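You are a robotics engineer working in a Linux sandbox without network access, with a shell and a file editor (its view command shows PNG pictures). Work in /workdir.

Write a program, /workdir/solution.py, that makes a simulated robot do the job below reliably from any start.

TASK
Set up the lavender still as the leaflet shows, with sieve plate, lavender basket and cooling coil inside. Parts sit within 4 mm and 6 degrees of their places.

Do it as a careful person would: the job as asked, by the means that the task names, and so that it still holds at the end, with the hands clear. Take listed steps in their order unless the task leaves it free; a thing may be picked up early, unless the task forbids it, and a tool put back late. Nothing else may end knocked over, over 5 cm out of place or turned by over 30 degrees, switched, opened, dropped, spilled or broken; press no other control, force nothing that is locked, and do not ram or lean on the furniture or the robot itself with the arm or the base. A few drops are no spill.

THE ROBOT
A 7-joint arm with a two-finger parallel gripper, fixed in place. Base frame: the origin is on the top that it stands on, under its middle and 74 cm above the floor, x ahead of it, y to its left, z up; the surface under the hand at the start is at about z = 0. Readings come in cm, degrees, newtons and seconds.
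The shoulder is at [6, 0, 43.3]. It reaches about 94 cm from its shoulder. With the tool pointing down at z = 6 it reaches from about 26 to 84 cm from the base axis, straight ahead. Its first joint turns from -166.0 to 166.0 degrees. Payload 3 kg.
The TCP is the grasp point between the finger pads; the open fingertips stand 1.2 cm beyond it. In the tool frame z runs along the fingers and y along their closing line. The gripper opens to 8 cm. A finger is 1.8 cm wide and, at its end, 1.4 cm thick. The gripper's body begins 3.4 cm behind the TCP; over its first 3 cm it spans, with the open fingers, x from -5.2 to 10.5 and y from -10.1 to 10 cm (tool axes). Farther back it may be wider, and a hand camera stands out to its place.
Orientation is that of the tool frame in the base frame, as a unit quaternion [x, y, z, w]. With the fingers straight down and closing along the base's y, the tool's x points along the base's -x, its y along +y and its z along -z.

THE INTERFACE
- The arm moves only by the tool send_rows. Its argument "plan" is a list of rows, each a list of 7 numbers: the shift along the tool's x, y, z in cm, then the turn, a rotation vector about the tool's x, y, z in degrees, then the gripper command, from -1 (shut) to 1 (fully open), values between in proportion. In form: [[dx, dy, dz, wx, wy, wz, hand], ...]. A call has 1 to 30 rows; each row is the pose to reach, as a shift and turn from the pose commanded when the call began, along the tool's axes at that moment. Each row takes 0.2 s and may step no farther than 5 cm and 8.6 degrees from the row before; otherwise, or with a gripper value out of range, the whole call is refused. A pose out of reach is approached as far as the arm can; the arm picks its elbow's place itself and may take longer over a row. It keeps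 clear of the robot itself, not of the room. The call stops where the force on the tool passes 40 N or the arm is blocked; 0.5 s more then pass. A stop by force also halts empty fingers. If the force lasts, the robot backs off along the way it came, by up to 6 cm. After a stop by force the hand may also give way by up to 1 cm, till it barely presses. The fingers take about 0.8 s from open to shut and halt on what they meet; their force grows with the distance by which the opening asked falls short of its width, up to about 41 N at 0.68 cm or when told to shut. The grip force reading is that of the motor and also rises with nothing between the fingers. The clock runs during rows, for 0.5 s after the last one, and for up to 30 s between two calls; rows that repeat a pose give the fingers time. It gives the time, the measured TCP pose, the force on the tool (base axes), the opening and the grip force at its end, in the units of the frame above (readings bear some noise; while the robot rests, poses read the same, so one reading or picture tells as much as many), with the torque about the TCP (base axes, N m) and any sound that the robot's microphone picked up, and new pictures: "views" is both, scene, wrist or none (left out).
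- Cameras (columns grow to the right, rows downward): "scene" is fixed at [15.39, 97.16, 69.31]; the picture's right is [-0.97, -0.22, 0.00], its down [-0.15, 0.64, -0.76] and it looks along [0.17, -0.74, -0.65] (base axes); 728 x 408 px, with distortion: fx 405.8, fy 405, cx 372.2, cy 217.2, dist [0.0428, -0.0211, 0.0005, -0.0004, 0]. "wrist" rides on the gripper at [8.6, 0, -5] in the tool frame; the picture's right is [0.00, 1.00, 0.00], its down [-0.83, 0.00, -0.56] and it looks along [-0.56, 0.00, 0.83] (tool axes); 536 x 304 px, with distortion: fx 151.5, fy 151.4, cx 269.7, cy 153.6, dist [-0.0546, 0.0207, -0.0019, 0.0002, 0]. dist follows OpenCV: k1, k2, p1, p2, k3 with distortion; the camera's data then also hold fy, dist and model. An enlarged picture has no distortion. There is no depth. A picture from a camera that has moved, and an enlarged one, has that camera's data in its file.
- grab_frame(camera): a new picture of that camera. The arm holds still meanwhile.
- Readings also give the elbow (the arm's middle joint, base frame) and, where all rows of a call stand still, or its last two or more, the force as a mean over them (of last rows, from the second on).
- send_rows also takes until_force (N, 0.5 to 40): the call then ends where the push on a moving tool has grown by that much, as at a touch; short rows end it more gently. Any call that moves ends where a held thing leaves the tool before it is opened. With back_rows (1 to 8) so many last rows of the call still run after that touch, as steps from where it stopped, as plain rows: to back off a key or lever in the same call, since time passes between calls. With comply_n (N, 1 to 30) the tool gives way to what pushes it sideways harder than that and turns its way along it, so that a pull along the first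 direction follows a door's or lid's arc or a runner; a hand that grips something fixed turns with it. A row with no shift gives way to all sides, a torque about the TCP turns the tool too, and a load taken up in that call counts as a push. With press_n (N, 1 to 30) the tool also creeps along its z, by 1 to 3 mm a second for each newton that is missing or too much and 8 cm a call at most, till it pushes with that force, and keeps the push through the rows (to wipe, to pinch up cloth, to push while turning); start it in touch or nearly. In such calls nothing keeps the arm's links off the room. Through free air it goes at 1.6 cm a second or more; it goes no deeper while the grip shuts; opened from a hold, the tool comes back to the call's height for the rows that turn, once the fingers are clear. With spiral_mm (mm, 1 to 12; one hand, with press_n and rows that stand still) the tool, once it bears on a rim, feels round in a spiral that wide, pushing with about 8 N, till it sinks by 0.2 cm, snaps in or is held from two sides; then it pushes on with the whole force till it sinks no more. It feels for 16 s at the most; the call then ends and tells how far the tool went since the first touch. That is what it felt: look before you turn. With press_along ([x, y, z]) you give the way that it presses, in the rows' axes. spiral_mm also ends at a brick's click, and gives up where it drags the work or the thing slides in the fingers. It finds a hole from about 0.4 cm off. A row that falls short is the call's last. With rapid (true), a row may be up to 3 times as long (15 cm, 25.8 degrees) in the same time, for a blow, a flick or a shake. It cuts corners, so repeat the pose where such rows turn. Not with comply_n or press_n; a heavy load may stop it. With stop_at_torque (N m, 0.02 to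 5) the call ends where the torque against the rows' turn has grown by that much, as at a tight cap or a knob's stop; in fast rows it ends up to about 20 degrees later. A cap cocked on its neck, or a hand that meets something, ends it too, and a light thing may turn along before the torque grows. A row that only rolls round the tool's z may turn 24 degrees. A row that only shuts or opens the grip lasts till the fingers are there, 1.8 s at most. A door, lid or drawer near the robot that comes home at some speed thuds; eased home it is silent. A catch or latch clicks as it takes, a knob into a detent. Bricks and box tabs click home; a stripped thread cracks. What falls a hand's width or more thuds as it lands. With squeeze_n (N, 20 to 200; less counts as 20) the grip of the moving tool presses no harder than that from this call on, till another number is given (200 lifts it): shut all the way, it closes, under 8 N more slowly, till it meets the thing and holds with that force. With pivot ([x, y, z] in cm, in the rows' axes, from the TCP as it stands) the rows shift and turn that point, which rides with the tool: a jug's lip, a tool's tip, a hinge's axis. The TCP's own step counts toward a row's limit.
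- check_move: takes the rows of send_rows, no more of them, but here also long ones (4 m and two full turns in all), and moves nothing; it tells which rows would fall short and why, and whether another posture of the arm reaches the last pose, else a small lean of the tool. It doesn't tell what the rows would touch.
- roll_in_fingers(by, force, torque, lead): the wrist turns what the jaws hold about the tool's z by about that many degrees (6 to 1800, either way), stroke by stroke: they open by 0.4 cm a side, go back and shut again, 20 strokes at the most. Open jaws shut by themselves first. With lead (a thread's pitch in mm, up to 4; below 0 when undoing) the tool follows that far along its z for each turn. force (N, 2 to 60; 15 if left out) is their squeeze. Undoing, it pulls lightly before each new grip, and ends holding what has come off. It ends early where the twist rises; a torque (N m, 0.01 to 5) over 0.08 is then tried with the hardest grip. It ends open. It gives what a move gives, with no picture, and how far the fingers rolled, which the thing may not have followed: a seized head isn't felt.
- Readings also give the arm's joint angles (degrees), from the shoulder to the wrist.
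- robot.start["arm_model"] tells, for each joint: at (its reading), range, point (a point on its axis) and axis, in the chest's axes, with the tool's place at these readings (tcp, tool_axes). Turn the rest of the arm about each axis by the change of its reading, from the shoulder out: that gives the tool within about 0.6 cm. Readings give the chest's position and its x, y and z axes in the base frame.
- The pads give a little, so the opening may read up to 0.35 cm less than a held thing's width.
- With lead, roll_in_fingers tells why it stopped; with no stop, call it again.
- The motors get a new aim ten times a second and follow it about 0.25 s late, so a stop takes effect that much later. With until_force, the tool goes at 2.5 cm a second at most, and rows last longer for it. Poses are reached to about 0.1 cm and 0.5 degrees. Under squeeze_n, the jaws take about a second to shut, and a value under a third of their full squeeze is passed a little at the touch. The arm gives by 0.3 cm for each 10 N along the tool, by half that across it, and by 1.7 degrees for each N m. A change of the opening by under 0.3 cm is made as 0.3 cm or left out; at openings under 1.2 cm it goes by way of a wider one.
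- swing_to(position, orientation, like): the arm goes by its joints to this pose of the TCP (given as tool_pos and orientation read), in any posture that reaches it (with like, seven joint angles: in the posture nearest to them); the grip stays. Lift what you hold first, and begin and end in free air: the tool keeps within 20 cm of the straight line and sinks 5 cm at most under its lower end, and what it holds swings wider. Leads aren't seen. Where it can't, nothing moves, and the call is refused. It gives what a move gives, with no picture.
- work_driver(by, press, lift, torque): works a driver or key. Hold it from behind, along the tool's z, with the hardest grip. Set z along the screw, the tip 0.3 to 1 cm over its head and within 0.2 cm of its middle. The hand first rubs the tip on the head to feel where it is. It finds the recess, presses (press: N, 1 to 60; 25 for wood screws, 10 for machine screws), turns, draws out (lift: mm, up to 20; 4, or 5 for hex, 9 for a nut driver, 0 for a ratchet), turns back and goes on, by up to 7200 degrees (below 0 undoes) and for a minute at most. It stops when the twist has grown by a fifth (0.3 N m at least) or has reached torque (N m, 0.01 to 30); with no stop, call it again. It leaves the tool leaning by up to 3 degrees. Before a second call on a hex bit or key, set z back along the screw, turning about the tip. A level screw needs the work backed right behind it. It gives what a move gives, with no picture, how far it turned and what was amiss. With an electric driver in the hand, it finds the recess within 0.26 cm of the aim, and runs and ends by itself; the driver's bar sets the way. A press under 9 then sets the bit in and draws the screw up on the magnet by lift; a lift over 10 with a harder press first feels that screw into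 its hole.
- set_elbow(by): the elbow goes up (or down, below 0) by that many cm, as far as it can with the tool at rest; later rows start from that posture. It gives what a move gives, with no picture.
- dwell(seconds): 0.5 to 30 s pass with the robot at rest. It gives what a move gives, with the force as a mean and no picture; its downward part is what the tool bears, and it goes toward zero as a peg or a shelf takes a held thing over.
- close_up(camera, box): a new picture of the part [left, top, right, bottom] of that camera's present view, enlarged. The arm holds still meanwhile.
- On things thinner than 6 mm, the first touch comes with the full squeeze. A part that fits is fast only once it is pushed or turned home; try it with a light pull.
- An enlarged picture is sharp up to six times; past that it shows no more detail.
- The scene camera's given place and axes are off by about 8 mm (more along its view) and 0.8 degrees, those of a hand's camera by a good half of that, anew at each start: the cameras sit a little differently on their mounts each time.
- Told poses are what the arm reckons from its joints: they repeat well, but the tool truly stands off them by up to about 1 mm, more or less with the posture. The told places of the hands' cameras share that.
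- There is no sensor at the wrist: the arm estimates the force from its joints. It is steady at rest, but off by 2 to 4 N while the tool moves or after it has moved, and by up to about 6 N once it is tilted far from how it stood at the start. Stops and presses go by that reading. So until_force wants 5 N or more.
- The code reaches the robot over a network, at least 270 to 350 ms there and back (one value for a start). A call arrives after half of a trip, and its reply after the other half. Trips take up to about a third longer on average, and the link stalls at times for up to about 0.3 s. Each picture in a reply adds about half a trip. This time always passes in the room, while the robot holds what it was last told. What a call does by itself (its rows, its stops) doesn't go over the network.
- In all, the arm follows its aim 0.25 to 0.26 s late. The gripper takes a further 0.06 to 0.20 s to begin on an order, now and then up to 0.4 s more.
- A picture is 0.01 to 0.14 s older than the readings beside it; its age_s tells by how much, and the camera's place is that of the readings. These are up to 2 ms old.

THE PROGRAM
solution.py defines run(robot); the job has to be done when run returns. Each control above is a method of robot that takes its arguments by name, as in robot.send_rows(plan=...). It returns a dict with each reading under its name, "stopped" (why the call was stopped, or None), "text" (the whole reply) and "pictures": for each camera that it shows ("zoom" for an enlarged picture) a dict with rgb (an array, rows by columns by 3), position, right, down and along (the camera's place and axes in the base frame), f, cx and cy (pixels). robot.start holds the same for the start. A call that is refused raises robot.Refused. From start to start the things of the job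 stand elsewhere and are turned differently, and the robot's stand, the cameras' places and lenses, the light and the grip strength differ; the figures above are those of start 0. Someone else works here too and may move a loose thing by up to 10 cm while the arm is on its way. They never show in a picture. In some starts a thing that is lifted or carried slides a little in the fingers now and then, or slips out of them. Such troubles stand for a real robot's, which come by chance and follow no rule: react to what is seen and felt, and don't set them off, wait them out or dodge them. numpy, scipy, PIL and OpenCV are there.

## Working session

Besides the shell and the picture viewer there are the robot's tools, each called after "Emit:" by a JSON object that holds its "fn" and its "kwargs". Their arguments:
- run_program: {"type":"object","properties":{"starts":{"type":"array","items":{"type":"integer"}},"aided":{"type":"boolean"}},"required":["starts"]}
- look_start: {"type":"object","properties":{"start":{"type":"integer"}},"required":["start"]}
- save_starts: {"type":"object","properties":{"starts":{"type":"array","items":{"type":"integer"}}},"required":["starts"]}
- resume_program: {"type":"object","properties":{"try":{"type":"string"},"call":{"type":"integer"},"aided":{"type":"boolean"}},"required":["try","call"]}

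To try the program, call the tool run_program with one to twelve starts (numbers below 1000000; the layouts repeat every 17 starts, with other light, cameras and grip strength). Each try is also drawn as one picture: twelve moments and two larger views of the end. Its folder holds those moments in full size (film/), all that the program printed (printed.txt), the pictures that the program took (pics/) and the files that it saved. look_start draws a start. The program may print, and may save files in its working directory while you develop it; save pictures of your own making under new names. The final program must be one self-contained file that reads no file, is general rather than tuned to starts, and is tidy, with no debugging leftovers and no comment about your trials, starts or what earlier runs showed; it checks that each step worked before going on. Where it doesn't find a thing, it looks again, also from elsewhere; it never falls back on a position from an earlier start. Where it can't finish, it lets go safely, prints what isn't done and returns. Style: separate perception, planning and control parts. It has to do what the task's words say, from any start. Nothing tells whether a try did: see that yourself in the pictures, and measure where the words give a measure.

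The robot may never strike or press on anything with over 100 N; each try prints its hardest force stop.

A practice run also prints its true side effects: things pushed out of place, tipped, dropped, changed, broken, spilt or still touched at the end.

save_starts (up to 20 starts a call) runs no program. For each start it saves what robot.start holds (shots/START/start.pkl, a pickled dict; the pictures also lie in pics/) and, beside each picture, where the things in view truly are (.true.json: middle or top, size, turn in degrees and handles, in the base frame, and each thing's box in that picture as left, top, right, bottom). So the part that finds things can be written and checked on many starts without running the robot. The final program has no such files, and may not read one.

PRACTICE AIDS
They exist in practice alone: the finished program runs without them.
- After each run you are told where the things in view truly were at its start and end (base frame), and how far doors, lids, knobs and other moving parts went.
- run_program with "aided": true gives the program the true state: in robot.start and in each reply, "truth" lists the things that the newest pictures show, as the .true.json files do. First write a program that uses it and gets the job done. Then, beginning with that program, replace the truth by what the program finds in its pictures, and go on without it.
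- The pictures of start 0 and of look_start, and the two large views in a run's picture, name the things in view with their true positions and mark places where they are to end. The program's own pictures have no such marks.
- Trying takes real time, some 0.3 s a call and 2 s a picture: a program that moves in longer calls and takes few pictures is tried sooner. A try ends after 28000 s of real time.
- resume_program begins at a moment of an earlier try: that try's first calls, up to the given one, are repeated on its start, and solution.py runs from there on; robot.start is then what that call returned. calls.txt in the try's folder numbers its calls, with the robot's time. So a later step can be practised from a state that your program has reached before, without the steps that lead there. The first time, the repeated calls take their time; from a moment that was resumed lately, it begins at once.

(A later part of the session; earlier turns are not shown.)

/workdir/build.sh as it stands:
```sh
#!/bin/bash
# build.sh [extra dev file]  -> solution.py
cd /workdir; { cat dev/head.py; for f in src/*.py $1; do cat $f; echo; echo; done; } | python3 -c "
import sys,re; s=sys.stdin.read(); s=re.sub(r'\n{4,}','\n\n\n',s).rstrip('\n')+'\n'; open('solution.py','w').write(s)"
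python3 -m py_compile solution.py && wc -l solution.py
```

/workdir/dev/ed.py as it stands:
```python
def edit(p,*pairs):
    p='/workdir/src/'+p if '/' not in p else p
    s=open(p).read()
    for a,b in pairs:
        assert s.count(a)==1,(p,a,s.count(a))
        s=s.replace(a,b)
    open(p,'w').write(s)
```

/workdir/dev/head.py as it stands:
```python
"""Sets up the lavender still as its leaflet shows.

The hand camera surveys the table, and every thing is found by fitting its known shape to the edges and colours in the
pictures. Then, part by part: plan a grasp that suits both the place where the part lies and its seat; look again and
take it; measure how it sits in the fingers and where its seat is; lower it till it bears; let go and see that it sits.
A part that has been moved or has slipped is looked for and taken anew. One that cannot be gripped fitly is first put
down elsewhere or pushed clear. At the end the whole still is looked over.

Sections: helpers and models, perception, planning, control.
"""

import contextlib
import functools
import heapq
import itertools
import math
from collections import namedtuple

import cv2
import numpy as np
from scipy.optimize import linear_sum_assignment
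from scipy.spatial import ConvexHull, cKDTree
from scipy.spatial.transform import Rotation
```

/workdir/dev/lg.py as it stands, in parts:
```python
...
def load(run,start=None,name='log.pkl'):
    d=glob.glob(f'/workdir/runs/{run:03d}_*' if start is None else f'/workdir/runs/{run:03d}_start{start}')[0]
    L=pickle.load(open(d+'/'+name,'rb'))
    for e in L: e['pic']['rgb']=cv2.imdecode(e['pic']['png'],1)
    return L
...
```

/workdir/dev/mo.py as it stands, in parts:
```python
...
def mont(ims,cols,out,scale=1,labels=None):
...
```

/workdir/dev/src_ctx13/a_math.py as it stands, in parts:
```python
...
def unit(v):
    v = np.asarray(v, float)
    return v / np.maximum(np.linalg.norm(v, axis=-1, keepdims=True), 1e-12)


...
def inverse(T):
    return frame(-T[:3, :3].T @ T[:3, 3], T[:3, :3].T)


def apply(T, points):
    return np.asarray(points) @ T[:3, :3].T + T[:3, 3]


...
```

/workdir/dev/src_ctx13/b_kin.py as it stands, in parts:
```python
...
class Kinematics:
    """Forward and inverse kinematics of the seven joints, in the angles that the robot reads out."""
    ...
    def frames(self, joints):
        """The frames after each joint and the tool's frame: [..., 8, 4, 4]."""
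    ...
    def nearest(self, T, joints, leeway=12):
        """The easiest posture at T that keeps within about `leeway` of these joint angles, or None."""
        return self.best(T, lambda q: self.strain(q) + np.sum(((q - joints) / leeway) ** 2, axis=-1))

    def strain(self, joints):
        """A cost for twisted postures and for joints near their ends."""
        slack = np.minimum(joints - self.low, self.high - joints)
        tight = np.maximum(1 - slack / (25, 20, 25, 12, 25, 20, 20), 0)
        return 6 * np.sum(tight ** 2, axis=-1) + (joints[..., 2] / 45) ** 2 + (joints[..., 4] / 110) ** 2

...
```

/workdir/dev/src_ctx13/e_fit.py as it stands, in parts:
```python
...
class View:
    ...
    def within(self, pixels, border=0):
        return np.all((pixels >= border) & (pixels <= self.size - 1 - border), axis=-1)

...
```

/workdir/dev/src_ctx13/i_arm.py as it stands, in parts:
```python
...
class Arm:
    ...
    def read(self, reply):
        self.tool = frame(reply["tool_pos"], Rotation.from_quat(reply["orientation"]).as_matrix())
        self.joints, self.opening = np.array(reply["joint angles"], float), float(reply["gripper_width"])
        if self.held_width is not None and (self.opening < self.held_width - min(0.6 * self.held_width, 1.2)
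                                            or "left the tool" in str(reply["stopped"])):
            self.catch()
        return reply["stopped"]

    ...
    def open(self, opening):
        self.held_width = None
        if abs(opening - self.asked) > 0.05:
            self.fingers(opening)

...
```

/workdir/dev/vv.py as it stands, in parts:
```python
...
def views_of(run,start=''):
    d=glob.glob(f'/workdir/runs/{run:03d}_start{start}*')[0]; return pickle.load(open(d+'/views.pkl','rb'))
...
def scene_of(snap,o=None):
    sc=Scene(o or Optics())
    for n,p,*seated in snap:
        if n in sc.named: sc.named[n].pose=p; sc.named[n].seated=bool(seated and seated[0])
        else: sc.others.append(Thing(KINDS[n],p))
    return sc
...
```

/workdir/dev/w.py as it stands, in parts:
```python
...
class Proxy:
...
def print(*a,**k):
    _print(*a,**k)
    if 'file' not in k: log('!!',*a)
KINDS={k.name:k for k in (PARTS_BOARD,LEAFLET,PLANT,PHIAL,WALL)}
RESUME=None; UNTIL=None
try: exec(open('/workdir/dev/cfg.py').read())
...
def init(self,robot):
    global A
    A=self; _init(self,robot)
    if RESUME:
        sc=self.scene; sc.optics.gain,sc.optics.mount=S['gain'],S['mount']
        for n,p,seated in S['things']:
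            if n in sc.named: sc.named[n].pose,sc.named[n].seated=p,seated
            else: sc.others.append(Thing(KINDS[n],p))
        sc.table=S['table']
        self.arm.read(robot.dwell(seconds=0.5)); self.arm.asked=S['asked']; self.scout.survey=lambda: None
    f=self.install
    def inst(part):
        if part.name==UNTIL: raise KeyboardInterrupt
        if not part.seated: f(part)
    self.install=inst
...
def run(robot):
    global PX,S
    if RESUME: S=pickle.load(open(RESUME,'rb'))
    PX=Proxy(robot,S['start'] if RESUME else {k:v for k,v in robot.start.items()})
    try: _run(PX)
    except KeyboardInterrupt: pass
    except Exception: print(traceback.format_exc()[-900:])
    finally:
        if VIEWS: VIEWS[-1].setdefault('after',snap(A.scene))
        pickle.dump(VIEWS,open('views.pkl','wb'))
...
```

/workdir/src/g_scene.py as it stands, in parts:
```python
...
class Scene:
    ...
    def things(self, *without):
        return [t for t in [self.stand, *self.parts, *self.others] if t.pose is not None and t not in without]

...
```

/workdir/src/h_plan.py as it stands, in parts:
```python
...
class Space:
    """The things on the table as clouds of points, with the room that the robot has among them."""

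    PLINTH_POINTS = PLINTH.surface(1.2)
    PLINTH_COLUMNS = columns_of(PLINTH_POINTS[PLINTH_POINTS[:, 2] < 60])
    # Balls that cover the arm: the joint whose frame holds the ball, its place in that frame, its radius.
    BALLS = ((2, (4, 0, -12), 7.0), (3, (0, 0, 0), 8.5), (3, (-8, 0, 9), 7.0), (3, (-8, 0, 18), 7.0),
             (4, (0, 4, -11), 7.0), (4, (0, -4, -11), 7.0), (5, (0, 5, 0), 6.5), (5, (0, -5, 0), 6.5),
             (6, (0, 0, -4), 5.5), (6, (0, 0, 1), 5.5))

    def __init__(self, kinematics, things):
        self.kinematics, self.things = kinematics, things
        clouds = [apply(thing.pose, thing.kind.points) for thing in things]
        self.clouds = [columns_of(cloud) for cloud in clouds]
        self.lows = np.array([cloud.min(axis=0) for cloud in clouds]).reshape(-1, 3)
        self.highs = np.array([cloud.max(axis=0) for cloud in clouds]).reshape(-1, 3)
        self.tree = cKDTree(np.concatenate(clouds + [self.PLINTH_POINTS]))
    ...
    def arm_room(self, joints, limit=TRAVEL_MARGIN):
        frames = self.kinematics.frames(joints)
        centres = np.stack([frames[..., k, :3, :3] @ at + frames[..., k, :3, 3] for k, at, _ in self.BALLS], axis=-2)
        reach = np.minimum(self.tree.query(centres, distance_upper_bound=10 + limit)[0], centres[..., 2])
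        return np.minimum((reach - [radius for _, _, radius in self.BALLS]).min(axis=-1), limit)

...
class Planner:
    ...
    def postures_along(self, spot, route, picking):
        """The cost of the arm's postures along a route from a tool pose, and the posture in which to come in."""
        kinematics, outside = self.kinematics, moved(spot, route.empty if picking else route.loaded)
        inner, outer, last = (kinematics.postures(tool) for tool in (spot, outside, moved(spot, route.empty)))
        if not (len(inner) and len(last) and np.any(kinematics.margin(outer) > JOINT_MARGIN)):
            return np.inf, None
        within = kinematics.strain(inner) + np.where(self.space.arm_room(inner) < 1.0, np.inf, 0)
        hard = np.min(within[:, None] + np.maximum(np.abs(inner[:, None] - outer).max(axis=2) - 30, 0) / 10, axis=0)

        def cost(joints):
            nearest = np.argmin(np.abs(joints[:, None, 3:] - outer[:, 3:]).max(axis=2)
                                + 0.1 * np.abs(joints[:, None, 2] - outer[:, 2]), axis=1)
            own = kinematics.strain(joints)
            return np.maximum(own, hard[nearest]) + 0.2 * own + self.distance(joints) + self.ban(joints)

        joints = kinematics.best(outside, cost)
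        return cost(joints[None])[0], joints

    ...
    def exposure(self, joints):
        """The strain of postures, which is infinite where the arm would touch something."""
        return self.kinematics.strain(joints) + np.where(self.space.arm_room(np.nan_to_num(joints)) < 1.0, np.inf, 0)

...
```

```bash
cd /workdir/dev && cat > a1.py <<'E'
from vv import *
cases=[(44,216,434,[45.51,15.15,3.14]),(34,165,434,[45.74,15.24,4.83]),(31,121,534,[44.44,29.35,7.96]),(31,121,542,[44.3,29.7,7.24]),(31,125,774,[42.68,10.82,6.91])]
K=Kinematics(pickle.load(open('/workdir/shots/0/start.pkl','rb')))
for run,start,n,p in cases:
    V=views_of(run,start); e=[e for e in V if e['n']<n][-1]; 
    sc=scene_of(e['before']); T=e['tool'].copy(); j0=e['joints']; T[:3,3]=p
    nxt=[e for e in V if e['n']>n][0]
    j=K.nearest(T,j0,5)
    print(run,start,e['n'],j0,j.round(),'next',nxt['n'],nxt['joints'])
    F=K.frames(j)
    for t in sc.things():
        if t.pose is None: continue
        P=apply(t.pose,t.kind.points); L=apply(inverse(F[4]),P)
        m=(L[:,2]>-27)&(L[:,2]<8)&(np.hypot(L[:,0],L[:,1])<17)
        if m.any():
            d=np.hypot(L[m,0],L[m,1]); k=np.argmin(d); 
            print('   ',t.name,'nearest in forearm frame',L[m][k].round(1),'world',P[m][k].round(1),'  min by ball',Space(K,[t]).arm_room(j,5).round(1))
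    print('   wrist',F[4][:3,3],'elbow',F[3][:3,3])
E
OMP_NUM_THREADS=1 python3 a1.py
```

```text
44 216 429 [ 25.1  24.1  -1.2 141.4 -54.5  28.9 -31.6] [ 29.  40.  -6. 134. -63.  22. -21.] next 437 [ 24.8  23.8  -1.  141.6 -55.   29.2 -31.1]
    tall cooler nearest in forearm frame [-0.7 12.2  1.6] world [30.5 16.2 22.1]   min by ball 0.9
   wrist [42.37 15.09 25.41] elbow [29.59 12.   62.42]
34 165 429 [ 28.7  24.1  -4.8 141.7 -52.8  27.8 -32.8] [ 32.  37.  -8. 135. -59.  22. -25.] next 436 [ 28.7  23.7  -4.4 141.9 -53.2  28.1 -31.9]
    tall cooler nearest in forearm frame [ 0.1 12.4  2.9] world [30.3 16.2 22.1]   min by ball 1.4
   wrist [42.   15.24 27.01] elbow [28.31 12.34 63.71]
31 121 532 [ 21.6  27.5  18.5 131.8 -55.1  38.5 -47.5] [ 25.  36.  14. 128. -61.  36. -41.] next 539 [ 21.8  25.5  14.3 135.4 -20.4  25.8  99.6]
    short column nearest in forearm frame [-1.8 11.9  6.3] world [29.5 30.3 22.3]   min by ball 3.0
    lavender basket nearest in forearm frame [-1.9 12.4  7.5] world [29.2 30.6 21.1]   min by ball 3.6
    onion dome nearest in forearm frame [-2.1 10.9  4.9] world [30.2 30.2 24. ]   min by ball 0.9
   wrist [40.42 27.74 30.03] elbow [27.99 12.42 63.99]
31 121 540 [ 21.8  25.5  14.3 135.4 -20.4  25.8  99.6] [ 27.  36.   8. 131. -24.  19. 103.] next 547 [ 25.1  25.2   9.8 136.8 -52.5  20.8 -45.5]
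    short column nearest in forearm frame [ 2.7 12.3  5.7] world [29.3 29.7 22.3]   min by ball 3.1
    lavender basket nearest in forearm frame [ 2.9 12.7  6.9] world [29.1 30.  21.1]   min by ball 4.0
    onion dome nearest in forearm frame [ 2.5 11.5  4. ] world [29.9 29.1 24. ]   min by ball 1.2
   wrist [40.28 24.1  28.65] elbow [27.98 12.35 64.05]
31 125 772 [  12.5   11.6    3.9  152.4  -11.    26.3 -123.2] [  17.   30.   -1.  147.  -14.   14. -120.] next 777 [  6.9  11.3   7.7 154.3 -55.1  21.2 -83.6]
    short column nearest in forearm frame [6.4 8.9 6. ] world [28.5 13.4 22.3]   min by ball 3.0
    lavender basket nearest in forearm frame [6.5 9.2 7.2] world [28.3 13.7 21.1]   min by ball 3.7
    onion dome nearest in forearm frame [5.7 8.4 4.4] world [29.2 13.3 23.9]   min by ball 1.1
    tall cooler nearest in forearm frame [12.5 -2.5  6.1] world [28.9  0.5 22.1]   min by ball 5.0
   wrist [38.15  8.89 28.86] elbow [27.85  6.47 66.68]
```

```bash
cd /workdir/dev && cat > a2.py <<'E'
from vv import *
B=((2, (4, 0, -12), 7.0), (3, (0, 0, 0), 8.5), (3, (-8, 0, 9), 7.0), (3, (-8, 0, 18), 7.0),
   (4, (0, 3, -15), 7.0), (4, (0, 7, -8), 6.0), (5, (0, 8, 0), 6.5), (5, (0, -1, 0), 7.0),
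   (6, (0, 0, -4), 5.5), (6, (0, 0, 1), 5.5))
ims=[];names=[]
for s in sorted(map(int,os.listdir('/workdir/shots')))[:17]:
    S=pickle.load(open(f'/workdir/shots/{s}/start.pkl','rb')); K=Kinematics(S); p=S['pictures']['scene']
    F=K.frames(S['joint angles']); R=np.array([p['right'],p['down'],p['along']]); M=np.array([[p['f'],0,p['cx']],[0,p['fy'],p['cy']],[0,0,1]])
    def proj(x):
        c=(np.atleast_2d(x)-p['position'])@R.T; return cv2.projectPoints(c,np.zeros(3),np.zeros(3),M,np.array(p['dist'],float))[0][:,0],c[:,2]
    w,d=proj(F[4][:3,3]); H,W=p['rgb'].shape[:2]
    print(s,w,d,'view dir in forearm frame',(F[4][:3,:3].T@unit(F[4][:3,3]-p['position'])).round(2))
    if not(40<w[0,0]<W-40 and 30<w[0,1]<H-30): continue
    im=cv2.resize(p['rgb'][:,:,::-1],None,fx=3,fy=3,interpolation=cv2.INTER_CUBIC)
    for k,at,r in B:
        c,d=proj(apply(F[k],at)); cv2.circle(im,tuple((c[0]*3+1).astype(int).tolist()),int(r*p['f']/d[0]*3),(0,0,255),1)
    x,y=(w[0]*3).astype(int); im=cv2.copyMakeBorder(im,300,300,300,300,0)[y+50:y+550,x+50:x+550]; ims.append(im); names.append(s)
mont(ims[:9],3,'/workdir/v/a.png',0.9,names)
E
OMP_NUM_THREADS=1 python3 a2.py
```

```text
0 [[377.16 -45.47]] [88.73] view dir in forearm frame [-0.13 -0.94  0.33]
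1 [[377.57  88.42]] [156.73] view dir in forearm frame [0.49 0.76 0.42]
2 [[688.26  58.29]] [70.8] view dir in forearm frame [ 0.1  -0.44  0.89]
3 [[609.29 -20.09]] [62.42] view dir in forearm frame [ 0.24 -0.52  0.82]
4 [[274.92  72.52]] [69.88] view dir in forearm frame [ 0.17 -0.82  0.55]
5 [[319.59 -17.71]] [78.34] view dir in forearm frame [ 0.5  -0.87  0.03]
6 [[547.08  47.9 ]] [71.06] view dir in forearm frame [ 0.15 -0.46  0.88]
7 [[300.5   14.09]] [68.58] view dir in forearm frame [ 0.25 -0.9   0.35]
8 [[287.86 -18.89]] [87.98] view dir in forearm frame [-0.02 -0.9   0.43]
9 [[383.62  12.61]] [113.72] view dir in forearm frame [ 0.09 -0.79  0.61]
10 [[361.85  27.42]] [76.19] view dir in forearm frame [ 0.17 -0.97  0.18]
11 [[263.2    8.43]] [75.43] view dir in forearm frame [ 0.33 -0.92  0.19]
12 [[560.6  109.29]] [72.17] view dir in forearm frame [ 0.32 -0.39  0.86]
13 [[502.61  77.32]] [69.41] view dir in forearm frame [ 0.2  -0.42  0.88]
14 [[397.92  35.31]] [73.36] view dir in forearm frame [ 0.32 -0.43  0.84]
15 [[416.88 -22.75]] [136.7] view dir in forearm frame [-0.11 -0.85  0.51]
16 [[470.19 159.4 ]] [116.4] view dir in forearm frame [0.14 0.1  0.98]
```

View /workdir/v/a.png

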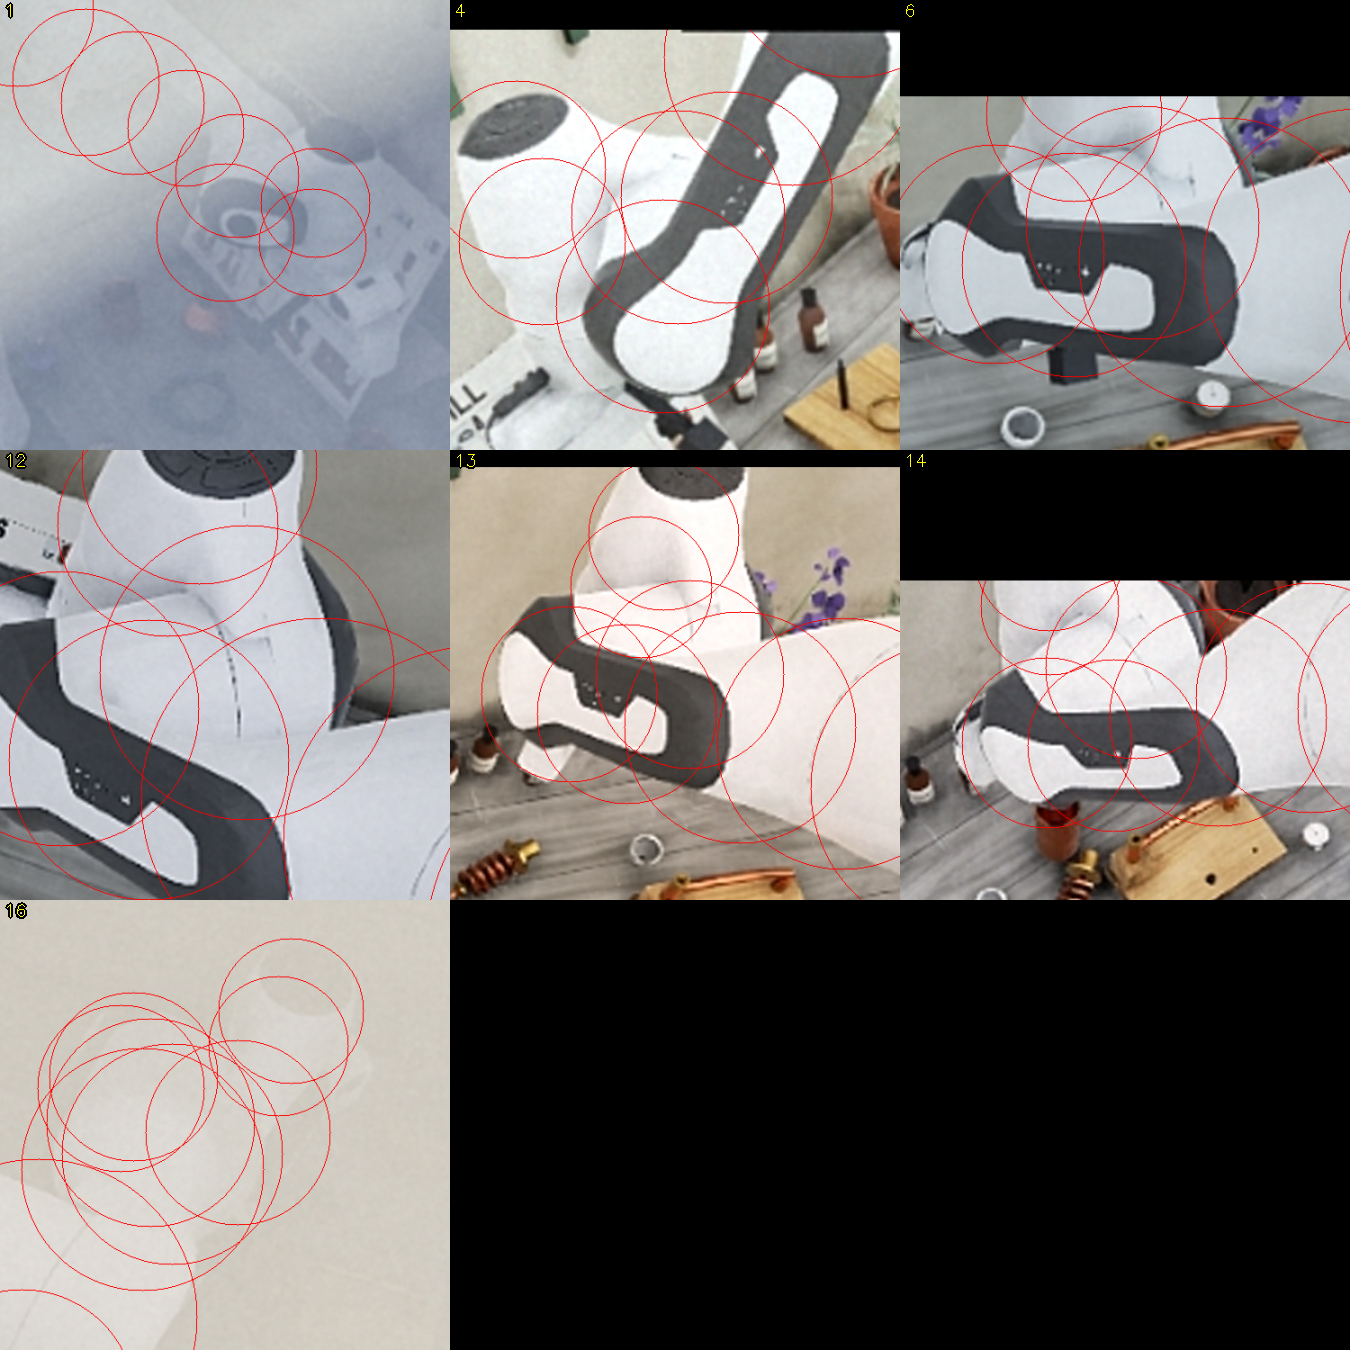

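```bash
cd /workdir/dev && cp -r ../src src_ctx14 && python3 - <<'E'
from ed import edit
edit('h_plan.py',
("""             (4, (0, 4, -11), 7.0), (4, (0, -4, -11), 7.0), (5, (0, 5, 0), 6.5), (5, (0, -5, 0), 6.5),
             (6, (0, 0, -4), 5.5), (6, (0, 0, 1), 5.5))""",
"""             (4, (0, 3, -15), 7.0), (4, (0, 7, -8), 6.0), (5, (0, 8, 0), 6.5), (5, (0, -1, 0), 7.0),
             (6, (0, 0, -4.5), 5.5), (6, (0, 0, 1), 5.5))"""),
("""        within = kinematics.strain(inner) + np.where(self.space.arm_room(inner) < 1.0, np.inf, 0)
        hard = np.min(within[:, None] + np.maximum(np.abs(inner[:, None] - outer).max(axis=2) - 30, 0) / 10, axis=0)
""",
"""        within, apart = self.exposure(inner), np.abs(inner[:, None] - outer)
        hard = np.min(within[:, None] + np.maximum(apart.max(axis=2) - 30, 0) / 10, axis=0)
        hard[np.isinf(within[np.linalg.norm(apart, axis=2).argmin(axis=0)])] = np.inf
"""))
E
cat p6.py; cat worlds.py
```

```text
"""p6.py layout.. : the whole job planned offline; prints what is out of the ordinary"""
from p1 import *
K=Kinematics(START)
def job(s,sc,verbose=False):
    q=np.array(START['joint angles'],float); out=[]; T0=time.time()
    class Sc:
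        failed=[]
        def planner(s,*w): return Planner(K,sc.things(*w),sc.table,q)
    A=Assembler.__new__(Assembler); A.scene=sc; A.scout=Sc(); A.parked=[]
    for part in sc.parts:
        if part.seated: continue
        k=part.kind; seat=sc.seat_of(part); name=k.name.split()[-1]
        for step in range(5):
            plan=A.plan(part)
            if plan is None:
                push=A.scout.planner(part).nudge(k,part.pose); out.append(name+(' nudge%s o%d t%.0f at%s'%(push.way.round(1),push.opening,tilt_of(push.tool),push.tool[:3,3].round(1)) if push else ' NOWAY'))
                if not push: break
                part.pose=push.outcome; continue
            v=A.scout.planner(part).placing(k,[Goal(seat,k.depth)],plan.grasp); ok=v is not None
            if not ok: v=A.scout.planner(part).placing(k,A.parking(A.scout.planner(part),part),plan.grasp); A.parked.append(part)
            if v is None: out.append(name+' NOPARK'); break
            if not ok or plan.cost>16 or plan.pick.opening-plan.grasp.width<.7 and plan.pick.opening<8 or verbose: out.append('%s %s c%.0f gap%.1f'%(name,'seat' if ok else 'park',plan.cost,plan.pick.opening-plan.grasp.width))
            part.pose=v.pose; q=v.joints
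            if ok: break
        else: out.append(name+' NOEND')
        part.pose=seat; part.seated=True
    print(s,'%.0fs'%(time.time()-T0),' | '.join(out),flush=True)
if __name__=='__main__':
    for s in map(int,sys.argv[1:]): job(s,world(s))
from common import *
import glob
def rundir(s): return glob.glob(f'/workdir/runs/01[12]_start{s}')[0]
def survey(s):
    L=pickle.load(open(rundir(s)+'/log.pkl','rb'))
    for e in L: e['pic']['rgb']=cv2.imdecode(e['pic']['png'],1)
    return L
def truths(s):
    T=[]
    def add(t):
        if not any(u['name']==t['name'] and np.linalg.norm(np.subtract(u['centre'],t['centre']))<2 for u in T): T.append(t)
    for e in pickle.load(open(rundir(s)+'/log.pkl','rb')):
        for t in e['truth'] or []: add(t)
    for d in glob.glob('/workdir/shots/*'):
        if int(os.path.basename(d))%17==s:
            for f in glob.glob(d+'/pics/*.true.json')+glob.glob(d+'/*.true.json'):
                j=json.load(open(f)); j=j if isinstance(j,list) else j.get('things',j)
                for t in j:
                    if t['name'] in ('lavender plant','oil phial','leaflet','parts board'): add(t)
    return T
if __name__=='__main__':
  for s in range(17):
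    T=truths(s)
    print(s,[(t['name'][:9],t['centre'][:2],t['yaw']) for t in T if t['name'] in ('lavender plant','leaflet')],[(t['name'],t['centre'],t['yaw'],t['tilt'],t['size']) for t in T if t['tilt']>3])
KINDS={k.name:k for k in (STAND,*PARTS,PARTS_BOARD,LEAFLET,PLANT,PHIAL)}
def pose_of(t):
    """model pose from a truth entry (upright things only)"""
    c=np.array(t['centre'],float); k=KINDS[t['name']]; z0=t['foot_top_z'][0]
    T=frame([c[0],c[1],0])@turn(z=t['yaw'])
    if t['tilt']>3: return None
    if 'ring' in k.name: return T@shift(y=-0.7,z=z0)
    if k.name=='swan neck': return T@shift(x=-8,z=z0)
    if k.name=='parts board': return T@shift(x=-8,y=3.5)
    if k.name in('leaflet','still stand','lavender plant'): return T
    return T@shift(z=z0)
KINDS['still stand']=STAND
```

```bash
cd /workdir/dev && export OMP_NUM_THREADS=1 && (nohup python3 p6.py 12 0 2 4 6 8 10 14 16 > /tmp/p6a.txt 2>&1 &) ; (nohup python3 p6.py 3 1 5 7 9 11 13 15 > /tmp/p6b.txt 2>&1 &) ; sleep 560; cat /tmp/p6a.txt /tmp/p6b.txt
```

```text
12 93s coil nudge[2.5 9.4 0. ] o8 t13 at[ 46.4 -12.9   4.4] | coil park c8 gap2.0
0 95s burner park c5 gap2.0 | coil park c8 gap2.0
2 122s flask park c4 gap2.0 | funnel park c25 gap1.0 | coil park c7 gap1.0
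4 53s 
6 122s flask park c4 gap2.0
3 107s coil nudge[0.  4.2 0. ] o0 t26 at[ 57.6 -10.3   3.6]
1 89s 
5 74s flask park c4 gap2.0
7 171s flask park c4 gap2.0
```

```bash
cd /workdir && cat src/g_scene.py
```

```text
# ======================================================================
# Perception: what stands where on the table
# ======================================================================

class Optics:
    """What is learnt about the hand camera: the colour balance, and how it truly sits on its mount."""

    def __init__(self):
        self.gain, self.mount = np.ones(3), np.eye(4)

    def balance(self, views):
        """Take the commonest colour near the robot, the table's, for a neutral grey."""
        ground = np.array([level(a) * r for a in range(-70, 71, 2) for r in range(22, 56, 2)])
        colours = []
        for view in views:
            pixels = view.pixels(ground)
            column, row = pixels[view.within(pixels)].astype(int).T
            colours.append(view.rgb[row, column].astype(float))
        colours = np.concatenate(colours)
        self.gain = TABLE_GREY / np.median(colours[np.ptp(colours, axis=1) < 0.25 * colours.max(axis=1)], axis=0)

    def calibrate(self, views, stand, screens):
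        """Fit the mount and the stand's pose together."""
        sights = [(view, screens_before(view, stand.middle, STAND.body.reach, screens))
                  for view in views if view.shows(stand.middle, 12)]

        def sightings(values):
            mount, pose = self.mount @ nudged(np.eye(4), values[6:]), nudged(stand.pose, values[:6])
            return [(view, view.told @ mount, STAND.body, pose, hiding) for view, hiding in sights]

        values, _ = fit_edges(sightings, [*RESTING, *[0.5] * 3, *[0.4] * 3], (16, 10, 6, 4, 3, 2))
        self.mount, stand.pose = self.mount @ nudged(np.eye(4), values[6:]), nudged(stand.pose, values[:6])


class Scene:
    """The stand, the parts and the other things, as last seen."""

    def __init__(self, optics):
        self.optics, self.stand, self.others = optics, Thing(STAND), []
        self.parts = [Thing(kind) for kind in PARTS]
        self.table = None  # the sides of a piece of the floor plan that is known to be table
        self.matches = []  # the finds of small things in the survey, true or false
        self.named = {thing.name: thing for thing in [self.stand, *self.parts]}

    def things(self, *without):
        return [t for t in [self.stand, *self.parts, *self.others] if t.pose is not None and t not in without]

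    def search(self, views, *without):
        return Search(views, self.things(*without))

    def hunt(self, views, *without):
        """A search for things whose place is not known, which is harder to convince."""
        return Search(views, self.things(*without), all_round_support)

    def missing(self):
        return [thing for thing in [self.stand, *self.parts] if thing.pose is None]

    def unseated(self):
        return [part for part in self.parts if not part.seated]

    def bears(self, thing):
        """Whether a seated part stands on the thing."""
        return any(part.seated and thing in self.supports(part) for part in self.parts)

    def has(self, kind):
        return any(thing.kind is kind for thing in self.others)

    def loose_near(self, part, radius):
        """The other things round a part that somebody might have moved."""
        return [thing for thing in self.things(part) if not thing.seated and thing.kind not in (LEAFLET, WALL)
                and np.linalg.norm((thing.middle - part.middle)[:2]) < radius]

    def riders(self, thing):
        """The parts that stand on a board."""
        return [part for part in self.things(thing) if part.kind.on and ground_under(part.middle, [thing])]

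    def move(self, thing, pose):
        for part in self.riders(thing):
            part.pose = pose @ inverse(thing.pose) @ part.pose
        thing.pose = pose

    def holes_for(self, kind):
        return [t.pose @ kind.stowed for t in self.others if t.kind is PARTS_BOARD and kind.stowed is not None]

    def supports(self, part):
        """The things that a seated part stands on."""
        return [self.named[name] for name in (part.kind.on, *(["cooling coil"] if part.name == "swan neck" else []))]

    def seat_of(self, part):
        """Where the part belongs, going by the things that it stands on."""
        first, *second = self.supports(part)
        seat = first.pose @ part.kind.seat
        if second:
            high, low = apply(first.pose, SOCKETS[0]), apply(second[0].pose, SOCKETS[1])
            seat = frame([*(high + low)[:2] / 2, seat[2, 3]]) @ turn(z=heading(low - high)) @ shift(-NECK_SPAN / 2)
        return seat

    def depth_of(self, part):
        """How far the part has to rise to come out of the seat or the hole that it is in."""
        places = [(hole, HOLE_DEPTH) for hole in self.holes_for(part.kind)] + [(self.seat_of(part), part.kind.depth)]
        return max([depth for pose, depth in places if np.linalg.norm(part.middle - apply(pose, part.kind.body.middle))
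                    < 1.5 + depth / 2] + [0.0])

    def refit(self, views, thing):
        """Take the thing's pose from the views if they bear it out; gives their rating."""
        search = self.search(views, thing)
        find = search.either_end(search.again(thing.kind, thing.pose, slack_at_rest(thing.pose)))
        if find.score > PLAUSIBLE:
            thing.pose = find.pose
        return find.score

    def touch_up(self, views, thing):
        """Correct the pose of a thing that has not moved; tells whether the views bear that out."""
        find = self.search(views, thing).fitted(thing.kind, thing.pose, SEATED)
        if find.score > FAINT:
            thing.pose = find.pose
        return not doubtful(find)

    def refresh(self, views, things):
        """Check those of the things that are well in view, and follow any that has left its place."""
        for thing in things:
            search = self.search(views, thing)
            if search.share_in_view(thing.kind, thing.pose) > (0.4 if thing.kind in BOARDS else 0.6):
                find = search.again(thing.kind, thing.pose, slack_at_rest(thing.pose))
                if doubtful(find):
                    self.follow(views, thing, 1.2 * find.score)
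                elif find.score > CONVINCING and not thing.kind.alike(thing.pose, find.pose, 0.3, 3):
                    self.move(thing, find.pose)

    def follow(self, views, thing, least=0.0):
        """Look for a thing round the place where it was; tells whether it is found, with this rating at least."""
        for guess in self.guesses(views, thing, thing.middle, 14.0)[:1]:
            if guess.score > max(telling(thing.kind), least):
                self.move(thing, guess.pose)
                return True
        return False

    def guesses(self, views, thing, centre, radius):
        """Where the thing may be at rest within `radius` of a point, the likeliest first."""
        kind = thing.kind
        search = self.hunt(views, thing, *self.riders(thing))
        finds = [find for height in ((0, BOARD_TOP) if kind.on else (0,))
                 for find in search.candidates(kind, (0, *kind.rests), (*centre[:2], height), radius, 5)]
        return ranked(finds + [search.again(kind, hole, RESTING) for hole in self.holes_for(kind)])

    def sits(self, views, part):
        """Whether the views show the part in its seat; if so, it counts as seated."""
        search, kind = self.search(views, part), part.kind
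        seat = kind.spun(self.seat_of(part), part.pose)
        find = simplest_of([search.fitted(kind, seat, RESTING), search.again(kind, seat, LOOSE)], 0.75)
        off = middle_of(find) - apply(seat, kind.body.middle)
        part.seated = find.score > PLAUSIBLE - 0.05 and abs(off[2]) < 0.3 and kind.alike(seat, find.pose, 0.5, 4)
        if part.seated:
            part.pose = frame([*find.pose[:2, 3], seat[2, 3]]) @ turn(z=heading(find.pose[:3, 0]))
        return part.seated

    def examine(self, views, part):
        """Find a part, however it lies, in close views of its place; tells whether it is there."""
        search, kind = self.hunt(views, part), part.kind
        if self.depth_of(part) == kind.depth and self.sits(views, part):
            return True
        rest = search.again(kind, part.pose, slack_at_rest(part.pose))
        rest = best_of([rest, *self.guesses(views, part, part.middle, 5)])
        rest = best_of([rest, *self.guesses(views, part, middle_of(rest), 5)])
        finds = [rest, search.again(kind, rest.pose, LOOSE), search.again(kind, part.pose, LOOSE)]
        if best_of(finds).score < telling(kind) + FAINT:
            points = [part.middle, middle_of(rest)][:2 if rest.score > 0.1 else 1]
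            finds += [search.tumbled(kind, point + UP) for point in points]
        find = search.either_end(simplest_of(finds, 0.8))
        if find.score < telling(kind) or search.intrudes(find):
            return False
        part.pose = find.pose
        return True

    def survey(self, views):
        """Find the things in views from above."""
        if self.stand.pose is None:
            self.stand.pose = next((f.pose for f in self.search(views).candidates(STAND, (0,), radius=70, count=2)
                                    if f.score > 0.2), None)
            if self.stand.pose is None:
                return
            self.optics.calibrate(views, self.stand, self.search(views, self.stand).screens)
        self.find_parts_board(views)
        self.find_leaflet(views)
        self.find_small_things(views)
        self.mark_table()

    def mark_table(self):
        """The table reaches at least from the robot's foot to every thing of the job."""
        spots = [thing.middle for thing in self.things() if thing.kind not in (WALL, PLANT, PHIAL)] + [np.zeros(3)]
        self.table = ConvexHull([(spot + 3 * level(a))[:2] for spot in spots for a in range(0, 360, 45)]).equations

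    def find_parts_board(self, views):
        """The swan neck stands in this board, and tells it from other boards."""
        neck, search = self.named["swan neck"], self.search(views)
        if neck.pose is None:
            pairs = [(board, search.fitted(neck.kind, board.pose @ neck.kind.stowed, RESTING / 2))
                     for find in search.candidates(PARTS_BOARD, (0,)) for half_turn in (0, 180)
                     for board in [search.fitted(PARTS_BOARD, nudged(find.pose, (0, 0, 0, 0, 0, half_turn),
                                                                     PARTS_BOARD.body.middle), RESTING)]]
            for board, found in sorted(pairs, key=lambda pair: -pair[0].score - pair[1].score)[:1]:
                if min(board.score, found.score) > PLAUSIBLE:
                    neck.pose = found.pose
                    self.others.append(Thing(PARTS_BOARD, board.pose))

    def find_leaflet(self, views):
        if not self.has(LEAFLET):
            for find in self.search(views).facing_robot(LEAFLET, 100)[:1]:
                if find.score > CONVINCING:
                    self.others += [Thing(LEAFLET, find.pose), Thing(WALL, find.pose)]

    def find_small_things(self, views):
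        """Share the table out anew among all the matches so far; parts may also lie on their sides."""
        kinds = [kind for kind in PARTS if kind.name != "swan neck"]
        self.others = [thing for thing in self.others if thing.kind not in (PLANT, PHIAL)]
        for kind in kinds:
            self.named[kind.name].pose = None
        search, finds = self.search(views), self.matches
        finds += [find for kind in kinds for find in search.candidates(kind, (0,))]
        finds += [search.fitted(kind, pose, RESTING / 2) for kind in kinds for pose in self.holes_for(kind)]
        finds += [find for kind in (PLANT, PHIAL) for find in search.candidates(kind, (0,), radius=112, count=5)]
        sure = assigned(finds, CONVINCING)
        search = Search(views, self.things() + sure)
        for kind in kinds:
            if not any(find.kind is kind for find in sure):
                finds += search.candidates(kind, kind.rests)
        for find in assigned(finds, PLAUSIBLE):
            if find.kind.on:
                self.named[find.kind.name].pose = find.pose
            else:
                self.others.append(Thing(find.kind, find.pose))


def assigned(finds, least):
    """One find for each spot of the table, and one at most for each part, such that together they rate the highest.

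    Parts that look alike are thus told apart even where one of them fits the other's picture better than its own."""
    spots, claims = [], {}
    for find in ranked([find for find in finds if find.score > least]):
        spot = next((k for k, other in enumerate(spots) if overlap(find, other)), len(spots))
        if spot == len(spots):
            spots.append(find)
        claims.setdefault((spot, PARTS.index(find.kind) if find.kind.on else len(PARTS) + spot), find)
    worth = np.zeros((len(spots), len(PARTS) + len(spots)))
    for claim, find in claims.items():
        worth[claim] = find.score ** 2
    return [claims[claim] for claim in zip(*linear_sum_assignment(worth, maximize=True)) if claim in claims]
```

```bash
cd /workdir && python3 - <<'E'
s=open('dev/w.py').read()
s=s.replace("RESUME=None; UNTIL=None","RESUME=None; UNTIL=None; START=None")
s=s.replace("    f=self.install\n","    if START: self.arm.read(robot.dwell(seconds=0.5))\n    f=self.install\n")
s=s.replace("PX=Proxy(robot,S['start'] if RESUME else","PX=Proxy(robot,S['start'] if RESUME else pickle.load(open(START,'rb')) if START else")
open('dev/w.py','w').write(s)
E
head -70 runs/040_start216/calls.txt | tr '\n' ';'; cat runs/040_start216/printed.txt | head; sleep 420; cat /tmp/p6a.txt /tmp/p6b.txt
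```

```text
1 2.5 s send_rows;2 5.7 s swing_to;3 6.0 s close_up;4 6.5 s close_up;5 8.8 s swing_to;6 9.2 s close_up;7 11.5 s swing_to;8 11.9 s close_up;9 12.4 s close_up;10 14.7 s swing_to;11 15.1 s close_up;12 17.4 s swing_to;13 17.7 s close_up;14 18.3 s close_up;15 20.6 s swing_to;16 21.0 s close_up;17 23.3 s swing_to;18 23.6 s close_up;19 24.1 s close_up;20 26.4 s swing_to;21 26.8 s close_up;22 29.0 s swing_to;23 29.4 s close_up;24 29.9 s close_up;25 32.2 s swing_to;26 32.5 s close_up;27 34.8 s swing_to;28 35.1 s close_up;29 35.6 s close_up;30 66.9 s swing_to;31 69.2 s swing_to;32 71.4 s swing_to;33 73.6 s swing_to;34 73.9 s close_up;35 77.5 s swing_to;36 80.9 s swing_to;37 81.3 s close_up;38 83.0 s swing_to;39 83.4 s close_up;40 86.4 s swing_to;41 89.2 s swing_to;42 89.6 s close_up;43 95.0 s send_rows;44 97.4 s swing_to;45 97.7 s close_up;46 98.3 s close_up;47 98.9 s check_move;48 104.0 s send_rows;49 104.3 s close_up;50 105.6 s send_rows;51 105.9 s check_move;52 108.0 s send_rows;53 110.0 s send_rows;54 112.1 s send_rows;55 112.4 s close_up;56 115.0 s swing_to;57 116.6 s swing_to;58 116.9 s close_up;59 118.3 s send_rows;60 118.6 s check_move;61 120.3 s send_rows;62 121.5 s send_rows;63 121.9 s close_up;64 124.7 s swing_to;65 127.1 s swing_to;66 127.5 s close_up;67 128.2 s close_up;68 128.7 s check_move;69 130.0 s send_rows;70 130.3 s check_move;spirit burner: the hand's way is blocked
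spirit burner: the hand's way is blocked
spirit burner: the hand's way is blocked
spirit burner: the hand's way is blocked
spirit burner: the hand's way is blocked
spirit burner: the hand's way is blocked
spirit burner: the hand's way is blocked
spirit burner: the hand's way is blocked
spirit burner: the hand's way is blocked
spirit burner: the hand's way is blocked
12 93s coil nudge[2.5 9.4 0. ] o8 t13 at[ 46.4 -12.9   4.4] | coil park c8 gap2.0
0 95s burner park c5 gap2.0 | coil park c8 gap2.0
2 122s flask park c4 gap2.0 | funnel park c25 gap1.0 | coil park c7 gap1.0
4 53s 
6 122s flask park c4 gap2.0
8 127s burner park c4 gap2.0
10 154s flask park c4 gap2.0
14 91s coil park c8 gap2.0
16 109s 
3 107s coil nudge[0.  4.2 0. ] o0 t26 at[ 57.6 -10.3   3.6]
1 89s 
5 74s flask park c4 gap2.0
7 171s flask park c4 gap2.0
9 126s burner park c4 gap2.0
11 92s 
13 145s flask park c4 gap2.0
15 69s 
```

```bash
cd /workdir && printf "START='/workdir/shots/216/start.pkl'\nUNTIL='boiler'\n" > dev/cfg.py && ./build.sh dev/w.py
```

```text
2772 solution.py
```

Emit:
{"fn": "resume_program", "kwargs": {"try": "040_start216", "call": 1, "aided": true}}

```text
start 216: the program ran to its end; ended at 198 s after 112 calls; force stops 0; side effects: none; picture: runs/046_start216/film.png
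truly, at the start (base frame, cm): still stand middle [27.6, 25.4, 6.7], turned -91.0 degrees; spirit burner middle [12.7, 40.3, 2.3], turned 157.0 degrees; large ring middle [19.0, 53.2, 0.5], turned -106.0 degrees; boiler middle [40.9, 53.2, 3.9], turned -46.0 degrees; sieve plate middle [43.4, 41.1, 1.2], turned 173.0 degrees; short column middle [41.3, 65.6, 3.8], turned 93.0 degrees; lavender basket middle [14.0, 68.8, 3.6], turned -129.0 degrees; onion dome middle [30.6, 69.8, 3.5], turned 155.0 degrees; blue flask middle [24.4, -23.1, 2.6], turned 45.0 degrees; funnel middle [43.8, 18.7, 1.8], turned 5.0 degrees; small ring middle [23.9, 0.2, 0.5], turned -73.0 degrees; tall cooler middle [40.0, -23.9, 5.0], turned 49.0 degrees; cooling coil middle [49.4, -0.3, 2.3], turned 4.0 degrees; swan neck middle [42.0, -7.0, 5.7], turned -90.0 degrees; thermometer middle [54.8, 22.3, 1.4], turned 128.0 degrees
truly, at the end (base frame, cm): still stand middle [29.0, 30.3, 6.7], turned -90.0 degrees; spirit burner middle [29.0, 37.4, 4.5], turned 157.0 degrees; large ring middle [28.7, 36.7, 8.5], turned 150.0 degrees; boiler middle [40.9, 53.2, 3.9], turned -46.0 degrees; sieve plate middle [43.4, 41.1, 1.2], turned 173.0 degrees; short column middle [41.3, 65.6, 3.8], turned 93.0 degrees; lavender basket middle [14.0, 68.8, 3.6], turned -129.0 degrees; onion dome middle [30.6, 69.8, 3.5], turned 155.0 degrees; blue flask middle [24.4, -23.1, 2.6], turned 45.0 degrees; small ring middle [23.9, 0.2, 0.5], turned -73.0 degrees; tall cooler middle [40.0, -23.9, 5.0], turned 49.0 degrees; cooling coil middle [49.4, -0.3, 2.3], turned 4.0 degrees; swan neck middle [42.0, -7.0, 5.7], turned -90.0 degrees; leaflet middle [61.0, 51.8, 13.3], turned -93.0 degrees; oil phial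 middle [66.5, 23.0, 4.0], turned -84.0 degrees; oil phial middle [67.5, 17.5, 4.0], turned -104.0 degrees
```

```bash
cd /workdir && cut -c1-190 runs/046_start216/log.txt | grep -v "^ *[0-9]* *[0-9]*s      " | head -50
```

```text
   2    2s   posture off [ 6.7  -0.11 -6.5   0.14 -0.5  -0.23  0.2 ]
  42   80s   GUESSES stand 14.0 [('0.61', [29.0, 31.0, 7.0])] 0s
  42   80s   MOVED stand from [27.92 25.22  6.7 ] to [29.07 30.72  6.7 ]
  42   80s   FOLLOW stand True [29.07 30.72  6.7 ] err[ 0.07  0.42 -0.  ] tilt 0.0/0 yaw-0.8 0s
  47   86s   posture off [-9.16 -0.05  8.81  0.02 -0.97  0.23  0.6 ]
  52   93s survey mount [ 0.52 -0.35 -0.55] [-0.31  0.48 -0.18] missing []
  52   93s ===== spirit burner
  52   94s  plan spirit burner c5.2(0.2 3.8) grasp [0.   0.   1.85] w 5.0 tilts 0 0 open 7.0 6.2 depth 0.0 0.7 1s
  56   99s     refit spirit burner s0.72 err[ 0.08  0.12 -0.05] tilt 0.0/0
  59  102s     refit spirit burner s0.69 err[ 0.08  0.13 -0.05] tilt 0.0/0
  64  108s   held [39, 61, 61, 61] shift [-0.03  0.09  0.02] [-0. -0. -0.] err[0.13 0.13 0.01] tilt 0.1/1 toseat [-16.31   3.08   0.37] 0.1 w4.91 F [0.2, 0.1, -0.9]
  64  108s  insert spirit burner c3.8 [29.14 37.46  2.19] tilt 0 [  59.   23.   -0.  146.    1.   11. -122.]
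  67  112s     support stand 58 err[ 0.08  0.18 -0.  ] tilt 0.0/0 yaw-0.0
  67  112s   held [64, 65, 65, 64, 58] shift [-0.03  0.09  0.02] [-0. -0. -0.] err[0.06 0.2  0.07] tilt 0.0/0 toseat [0.09 0.12 8.22] 0.0 w4.91 F [-1.1, -1.5, 0.9]
  73  119s     support stand 48 err[ 0.1   0.17 -0.  ] tilt 0.0/0 yaw-0.1
  73  119s   held [44, 58, 57, 56, 48] shift [-0.07  0.1  -0.03] [-0. -0. -0.] err[0.13 0.12 0.03] tilt 0.4/0 toseat [ 0.03 -0.05  1.28] 0.4 w4.91 F [-1.1, 0.5, 0.7]
  75  121s     support stand 48 err[0.08 0.15 0.  ] tilt 0.1/0 yaw-0.0
  75  121s   held [47, 57, 57, 57, 48] shift [-0.06  0.07  0.01] [-0. -0. -0.] err[ 0.08  0.12 -0.03] tilt 0.3/0 toseat [-0.01  0.07  1.42] 0.2 w4.91 F [-0.5, 0.0, 0.0]
  76  124s   stop send_rows stopped in row 13: touch;  [0.5, 0.2, 1.3] [29.06, 37.44, 4.06]
  77  125s   held [46, 49, 47, 47] shift [-0.06  0.07  0.01] [-0. -0. -0.] err[ 0.12  0.11 -0.03] tilt 0.1/0 toseat [0.03 0.06 0.02] 0.1 w4.91 F [0.5, 0.2, 1.3]
  81  130s   left stayed/came [63, 14] open 6.20
  82  131s   sits [14, 69, 69] err[ 0.08  0.12 -0.04] tilt 0.0/0 rel [-0.    0.07  0.  ]
  82  131s ===== large ring
  82  133s  plan large ring c8.4(0.4 0.2) grasp [ 0.   -4.6   1.38] w 1.2000000000000002 tilts 0 0 open 3.2 2.4000000000000004 depth 0.0 1.4 2s
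  87  138s     refit large ring s0.64 err[-0.7   0.91 -0.  ] tilt 0.0/0 yaw0.1
  90  142s     refit large ring s0.67 err[-0.72  0.93 -0.  ] tilt 0.0/0 yaw-0.1
  97  150s   held [48, 61, 62, 65, 61] shift [-0.03 -0.01  0.  ] [ 0.  -0.   0.6] err[0.05 0.06 0.  ] tilt 0.1/0 yaw0.7 toseat [-10.69  16.09  -3.6 ] 15.3 w1.25 F [-0.3, 0.0, -2.9]
  97  150s  insert large ring c0.5 [29.09 37.45  8.01] tilt 0 [ 57.  25.   1. 138.  -1.  17. -91.]
 100  157s     support stand 52 err[0.14 0.18 0.  ] tilt 0.1/0 yaw-0.1
 100  157s   held [20, 54, 54, 52, 54] shift [ 0.07  0.21 -0.09] [ 0.  -0.   0.7] err[ 0.14  0.1  -0.05] tilt 0.1/0 yaw0.0 toseat [0.11 0.11 3.84] 1.1 w1.25 F [-0.2, 0.9, -2.4]
 105  162s     support stand 49 err[0.16 0.16 0.  ] tilt 0.1/0 yaw-0.0
 105  162s   held [35, 52, 52, 50, 52] shift [ 0.01  0.18 -0.13] [0.  0.  0.7] err[0.08 0.1  0.01] tilt 0.1/0 yaw-0.0 toseat [ 0.05 -0.08  2.1 ] 0.2 w1.25 F [0.5, 0.2, 1.0]
 106  167s   stop send_rows stopped in row 17: touch;  [-0.4, -0.3, -1.1] [31.39, 41.26, 9.45]
 107  169s   held [44, 48, 48, 49, 44] shift [ 0.01  0.18 -0.12] [ 0.  -0.   0.6] err[ 0.13  0.16 -0.05] tilt 0.1/0 yaw-0.1 toseat [ 0.   -0.02 -0.06] 0.1 w1.25 F [-0.4, -0.3, -1.1]
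 111  173s   left stayed/came [54, 4] open 2.40
 112  174s   sits [4, 56, 55] err[0.13 0.21 0.01] tilt 0.0/0 yaw-0.1 rel [0.   0.03 0.  ]
```

```bash
cd /workdir && : > dev/cfg.py && ./build.sh && cp solution.py dev/final_c.py && awk 'length>120' solution.py | wc -l && grep -n -i -E "truth|trial[^s]|debug|pickle|open\(" solution.py | head -20; head -40 solution.py; python3 -m pyflakes solution.py 2>&1 | head
```

```text
2637 solution.py
0
880:        def misses(trial):
881:            return np.concatenate([o.misses(inverse(s[1]) @ s[3]) for o, s in zip(outlines, sightings(trial))])
1253:        def trial(values):
1257:            return [(view, view.camera, body, trial(values), screens) for view, screens in sights]
1261:        found, colour = trial(values), colour_match(sightings(values))
2132:    def open(self, opening):
2139:        self.open(opening)
2224:                arm.open(FULL_OPENING)
2268:                    self.arm.open(FULL_OPENING)
2426:            self.arm.open(min(self.arm.asked, plan.pick.opening))
2428:            self.arm.open(plan.pick.opening)
2454:        arm.open(push.opening)
2483:            self.arm.open(visit.opening)
2625:                self.arm.open(min(self.arm.opening + 1.2, FULL_OPENING))
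"""Sets up the lavender still as its leaflet shows.

The hand camera surveys the table, and every thing is found by fitting its known shape to the edges and colours in the
pictures. Then, part by part: plan a grasp that suits both the place where the part lies and its seat; look again and
take it; measure how it sits in the fingers and where its seat is; lower it till it bears; let go and see that it sits.
A part that has been moved or has slipped is looked for and taken anew. One that cannot be gripped fitly is first put
down elsewhere or pushed clear. At the end the whole still is looked over.

Sections: helpers and models, perception, planning, control.
"""

import contextlib
import functools
import heapq
import itertools
import math
from collections import namedtuple

import cv2
import numpy as np
from scipy.optimize import linear_sum_assignment
from scipy.spatial import ConvexHull, cKDTree
from scipy.spatial.transform import Rotation


# ======================================================================
# Frames and small helpers (cm, degrees, newtons)
# ======================================================================

UP = np.array([0.0, 0.0, 1.0])


def unit(v):
    v = np.asarray(v, float)
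    return v / np.maximum(np.linalg.norm(v, axis=-1, keepdims=True), 1e-12)


def wrap(angle, period=360.0):
    return (angle + period / 2) % period - period / 2
python3.13: No module named pyflakes
```

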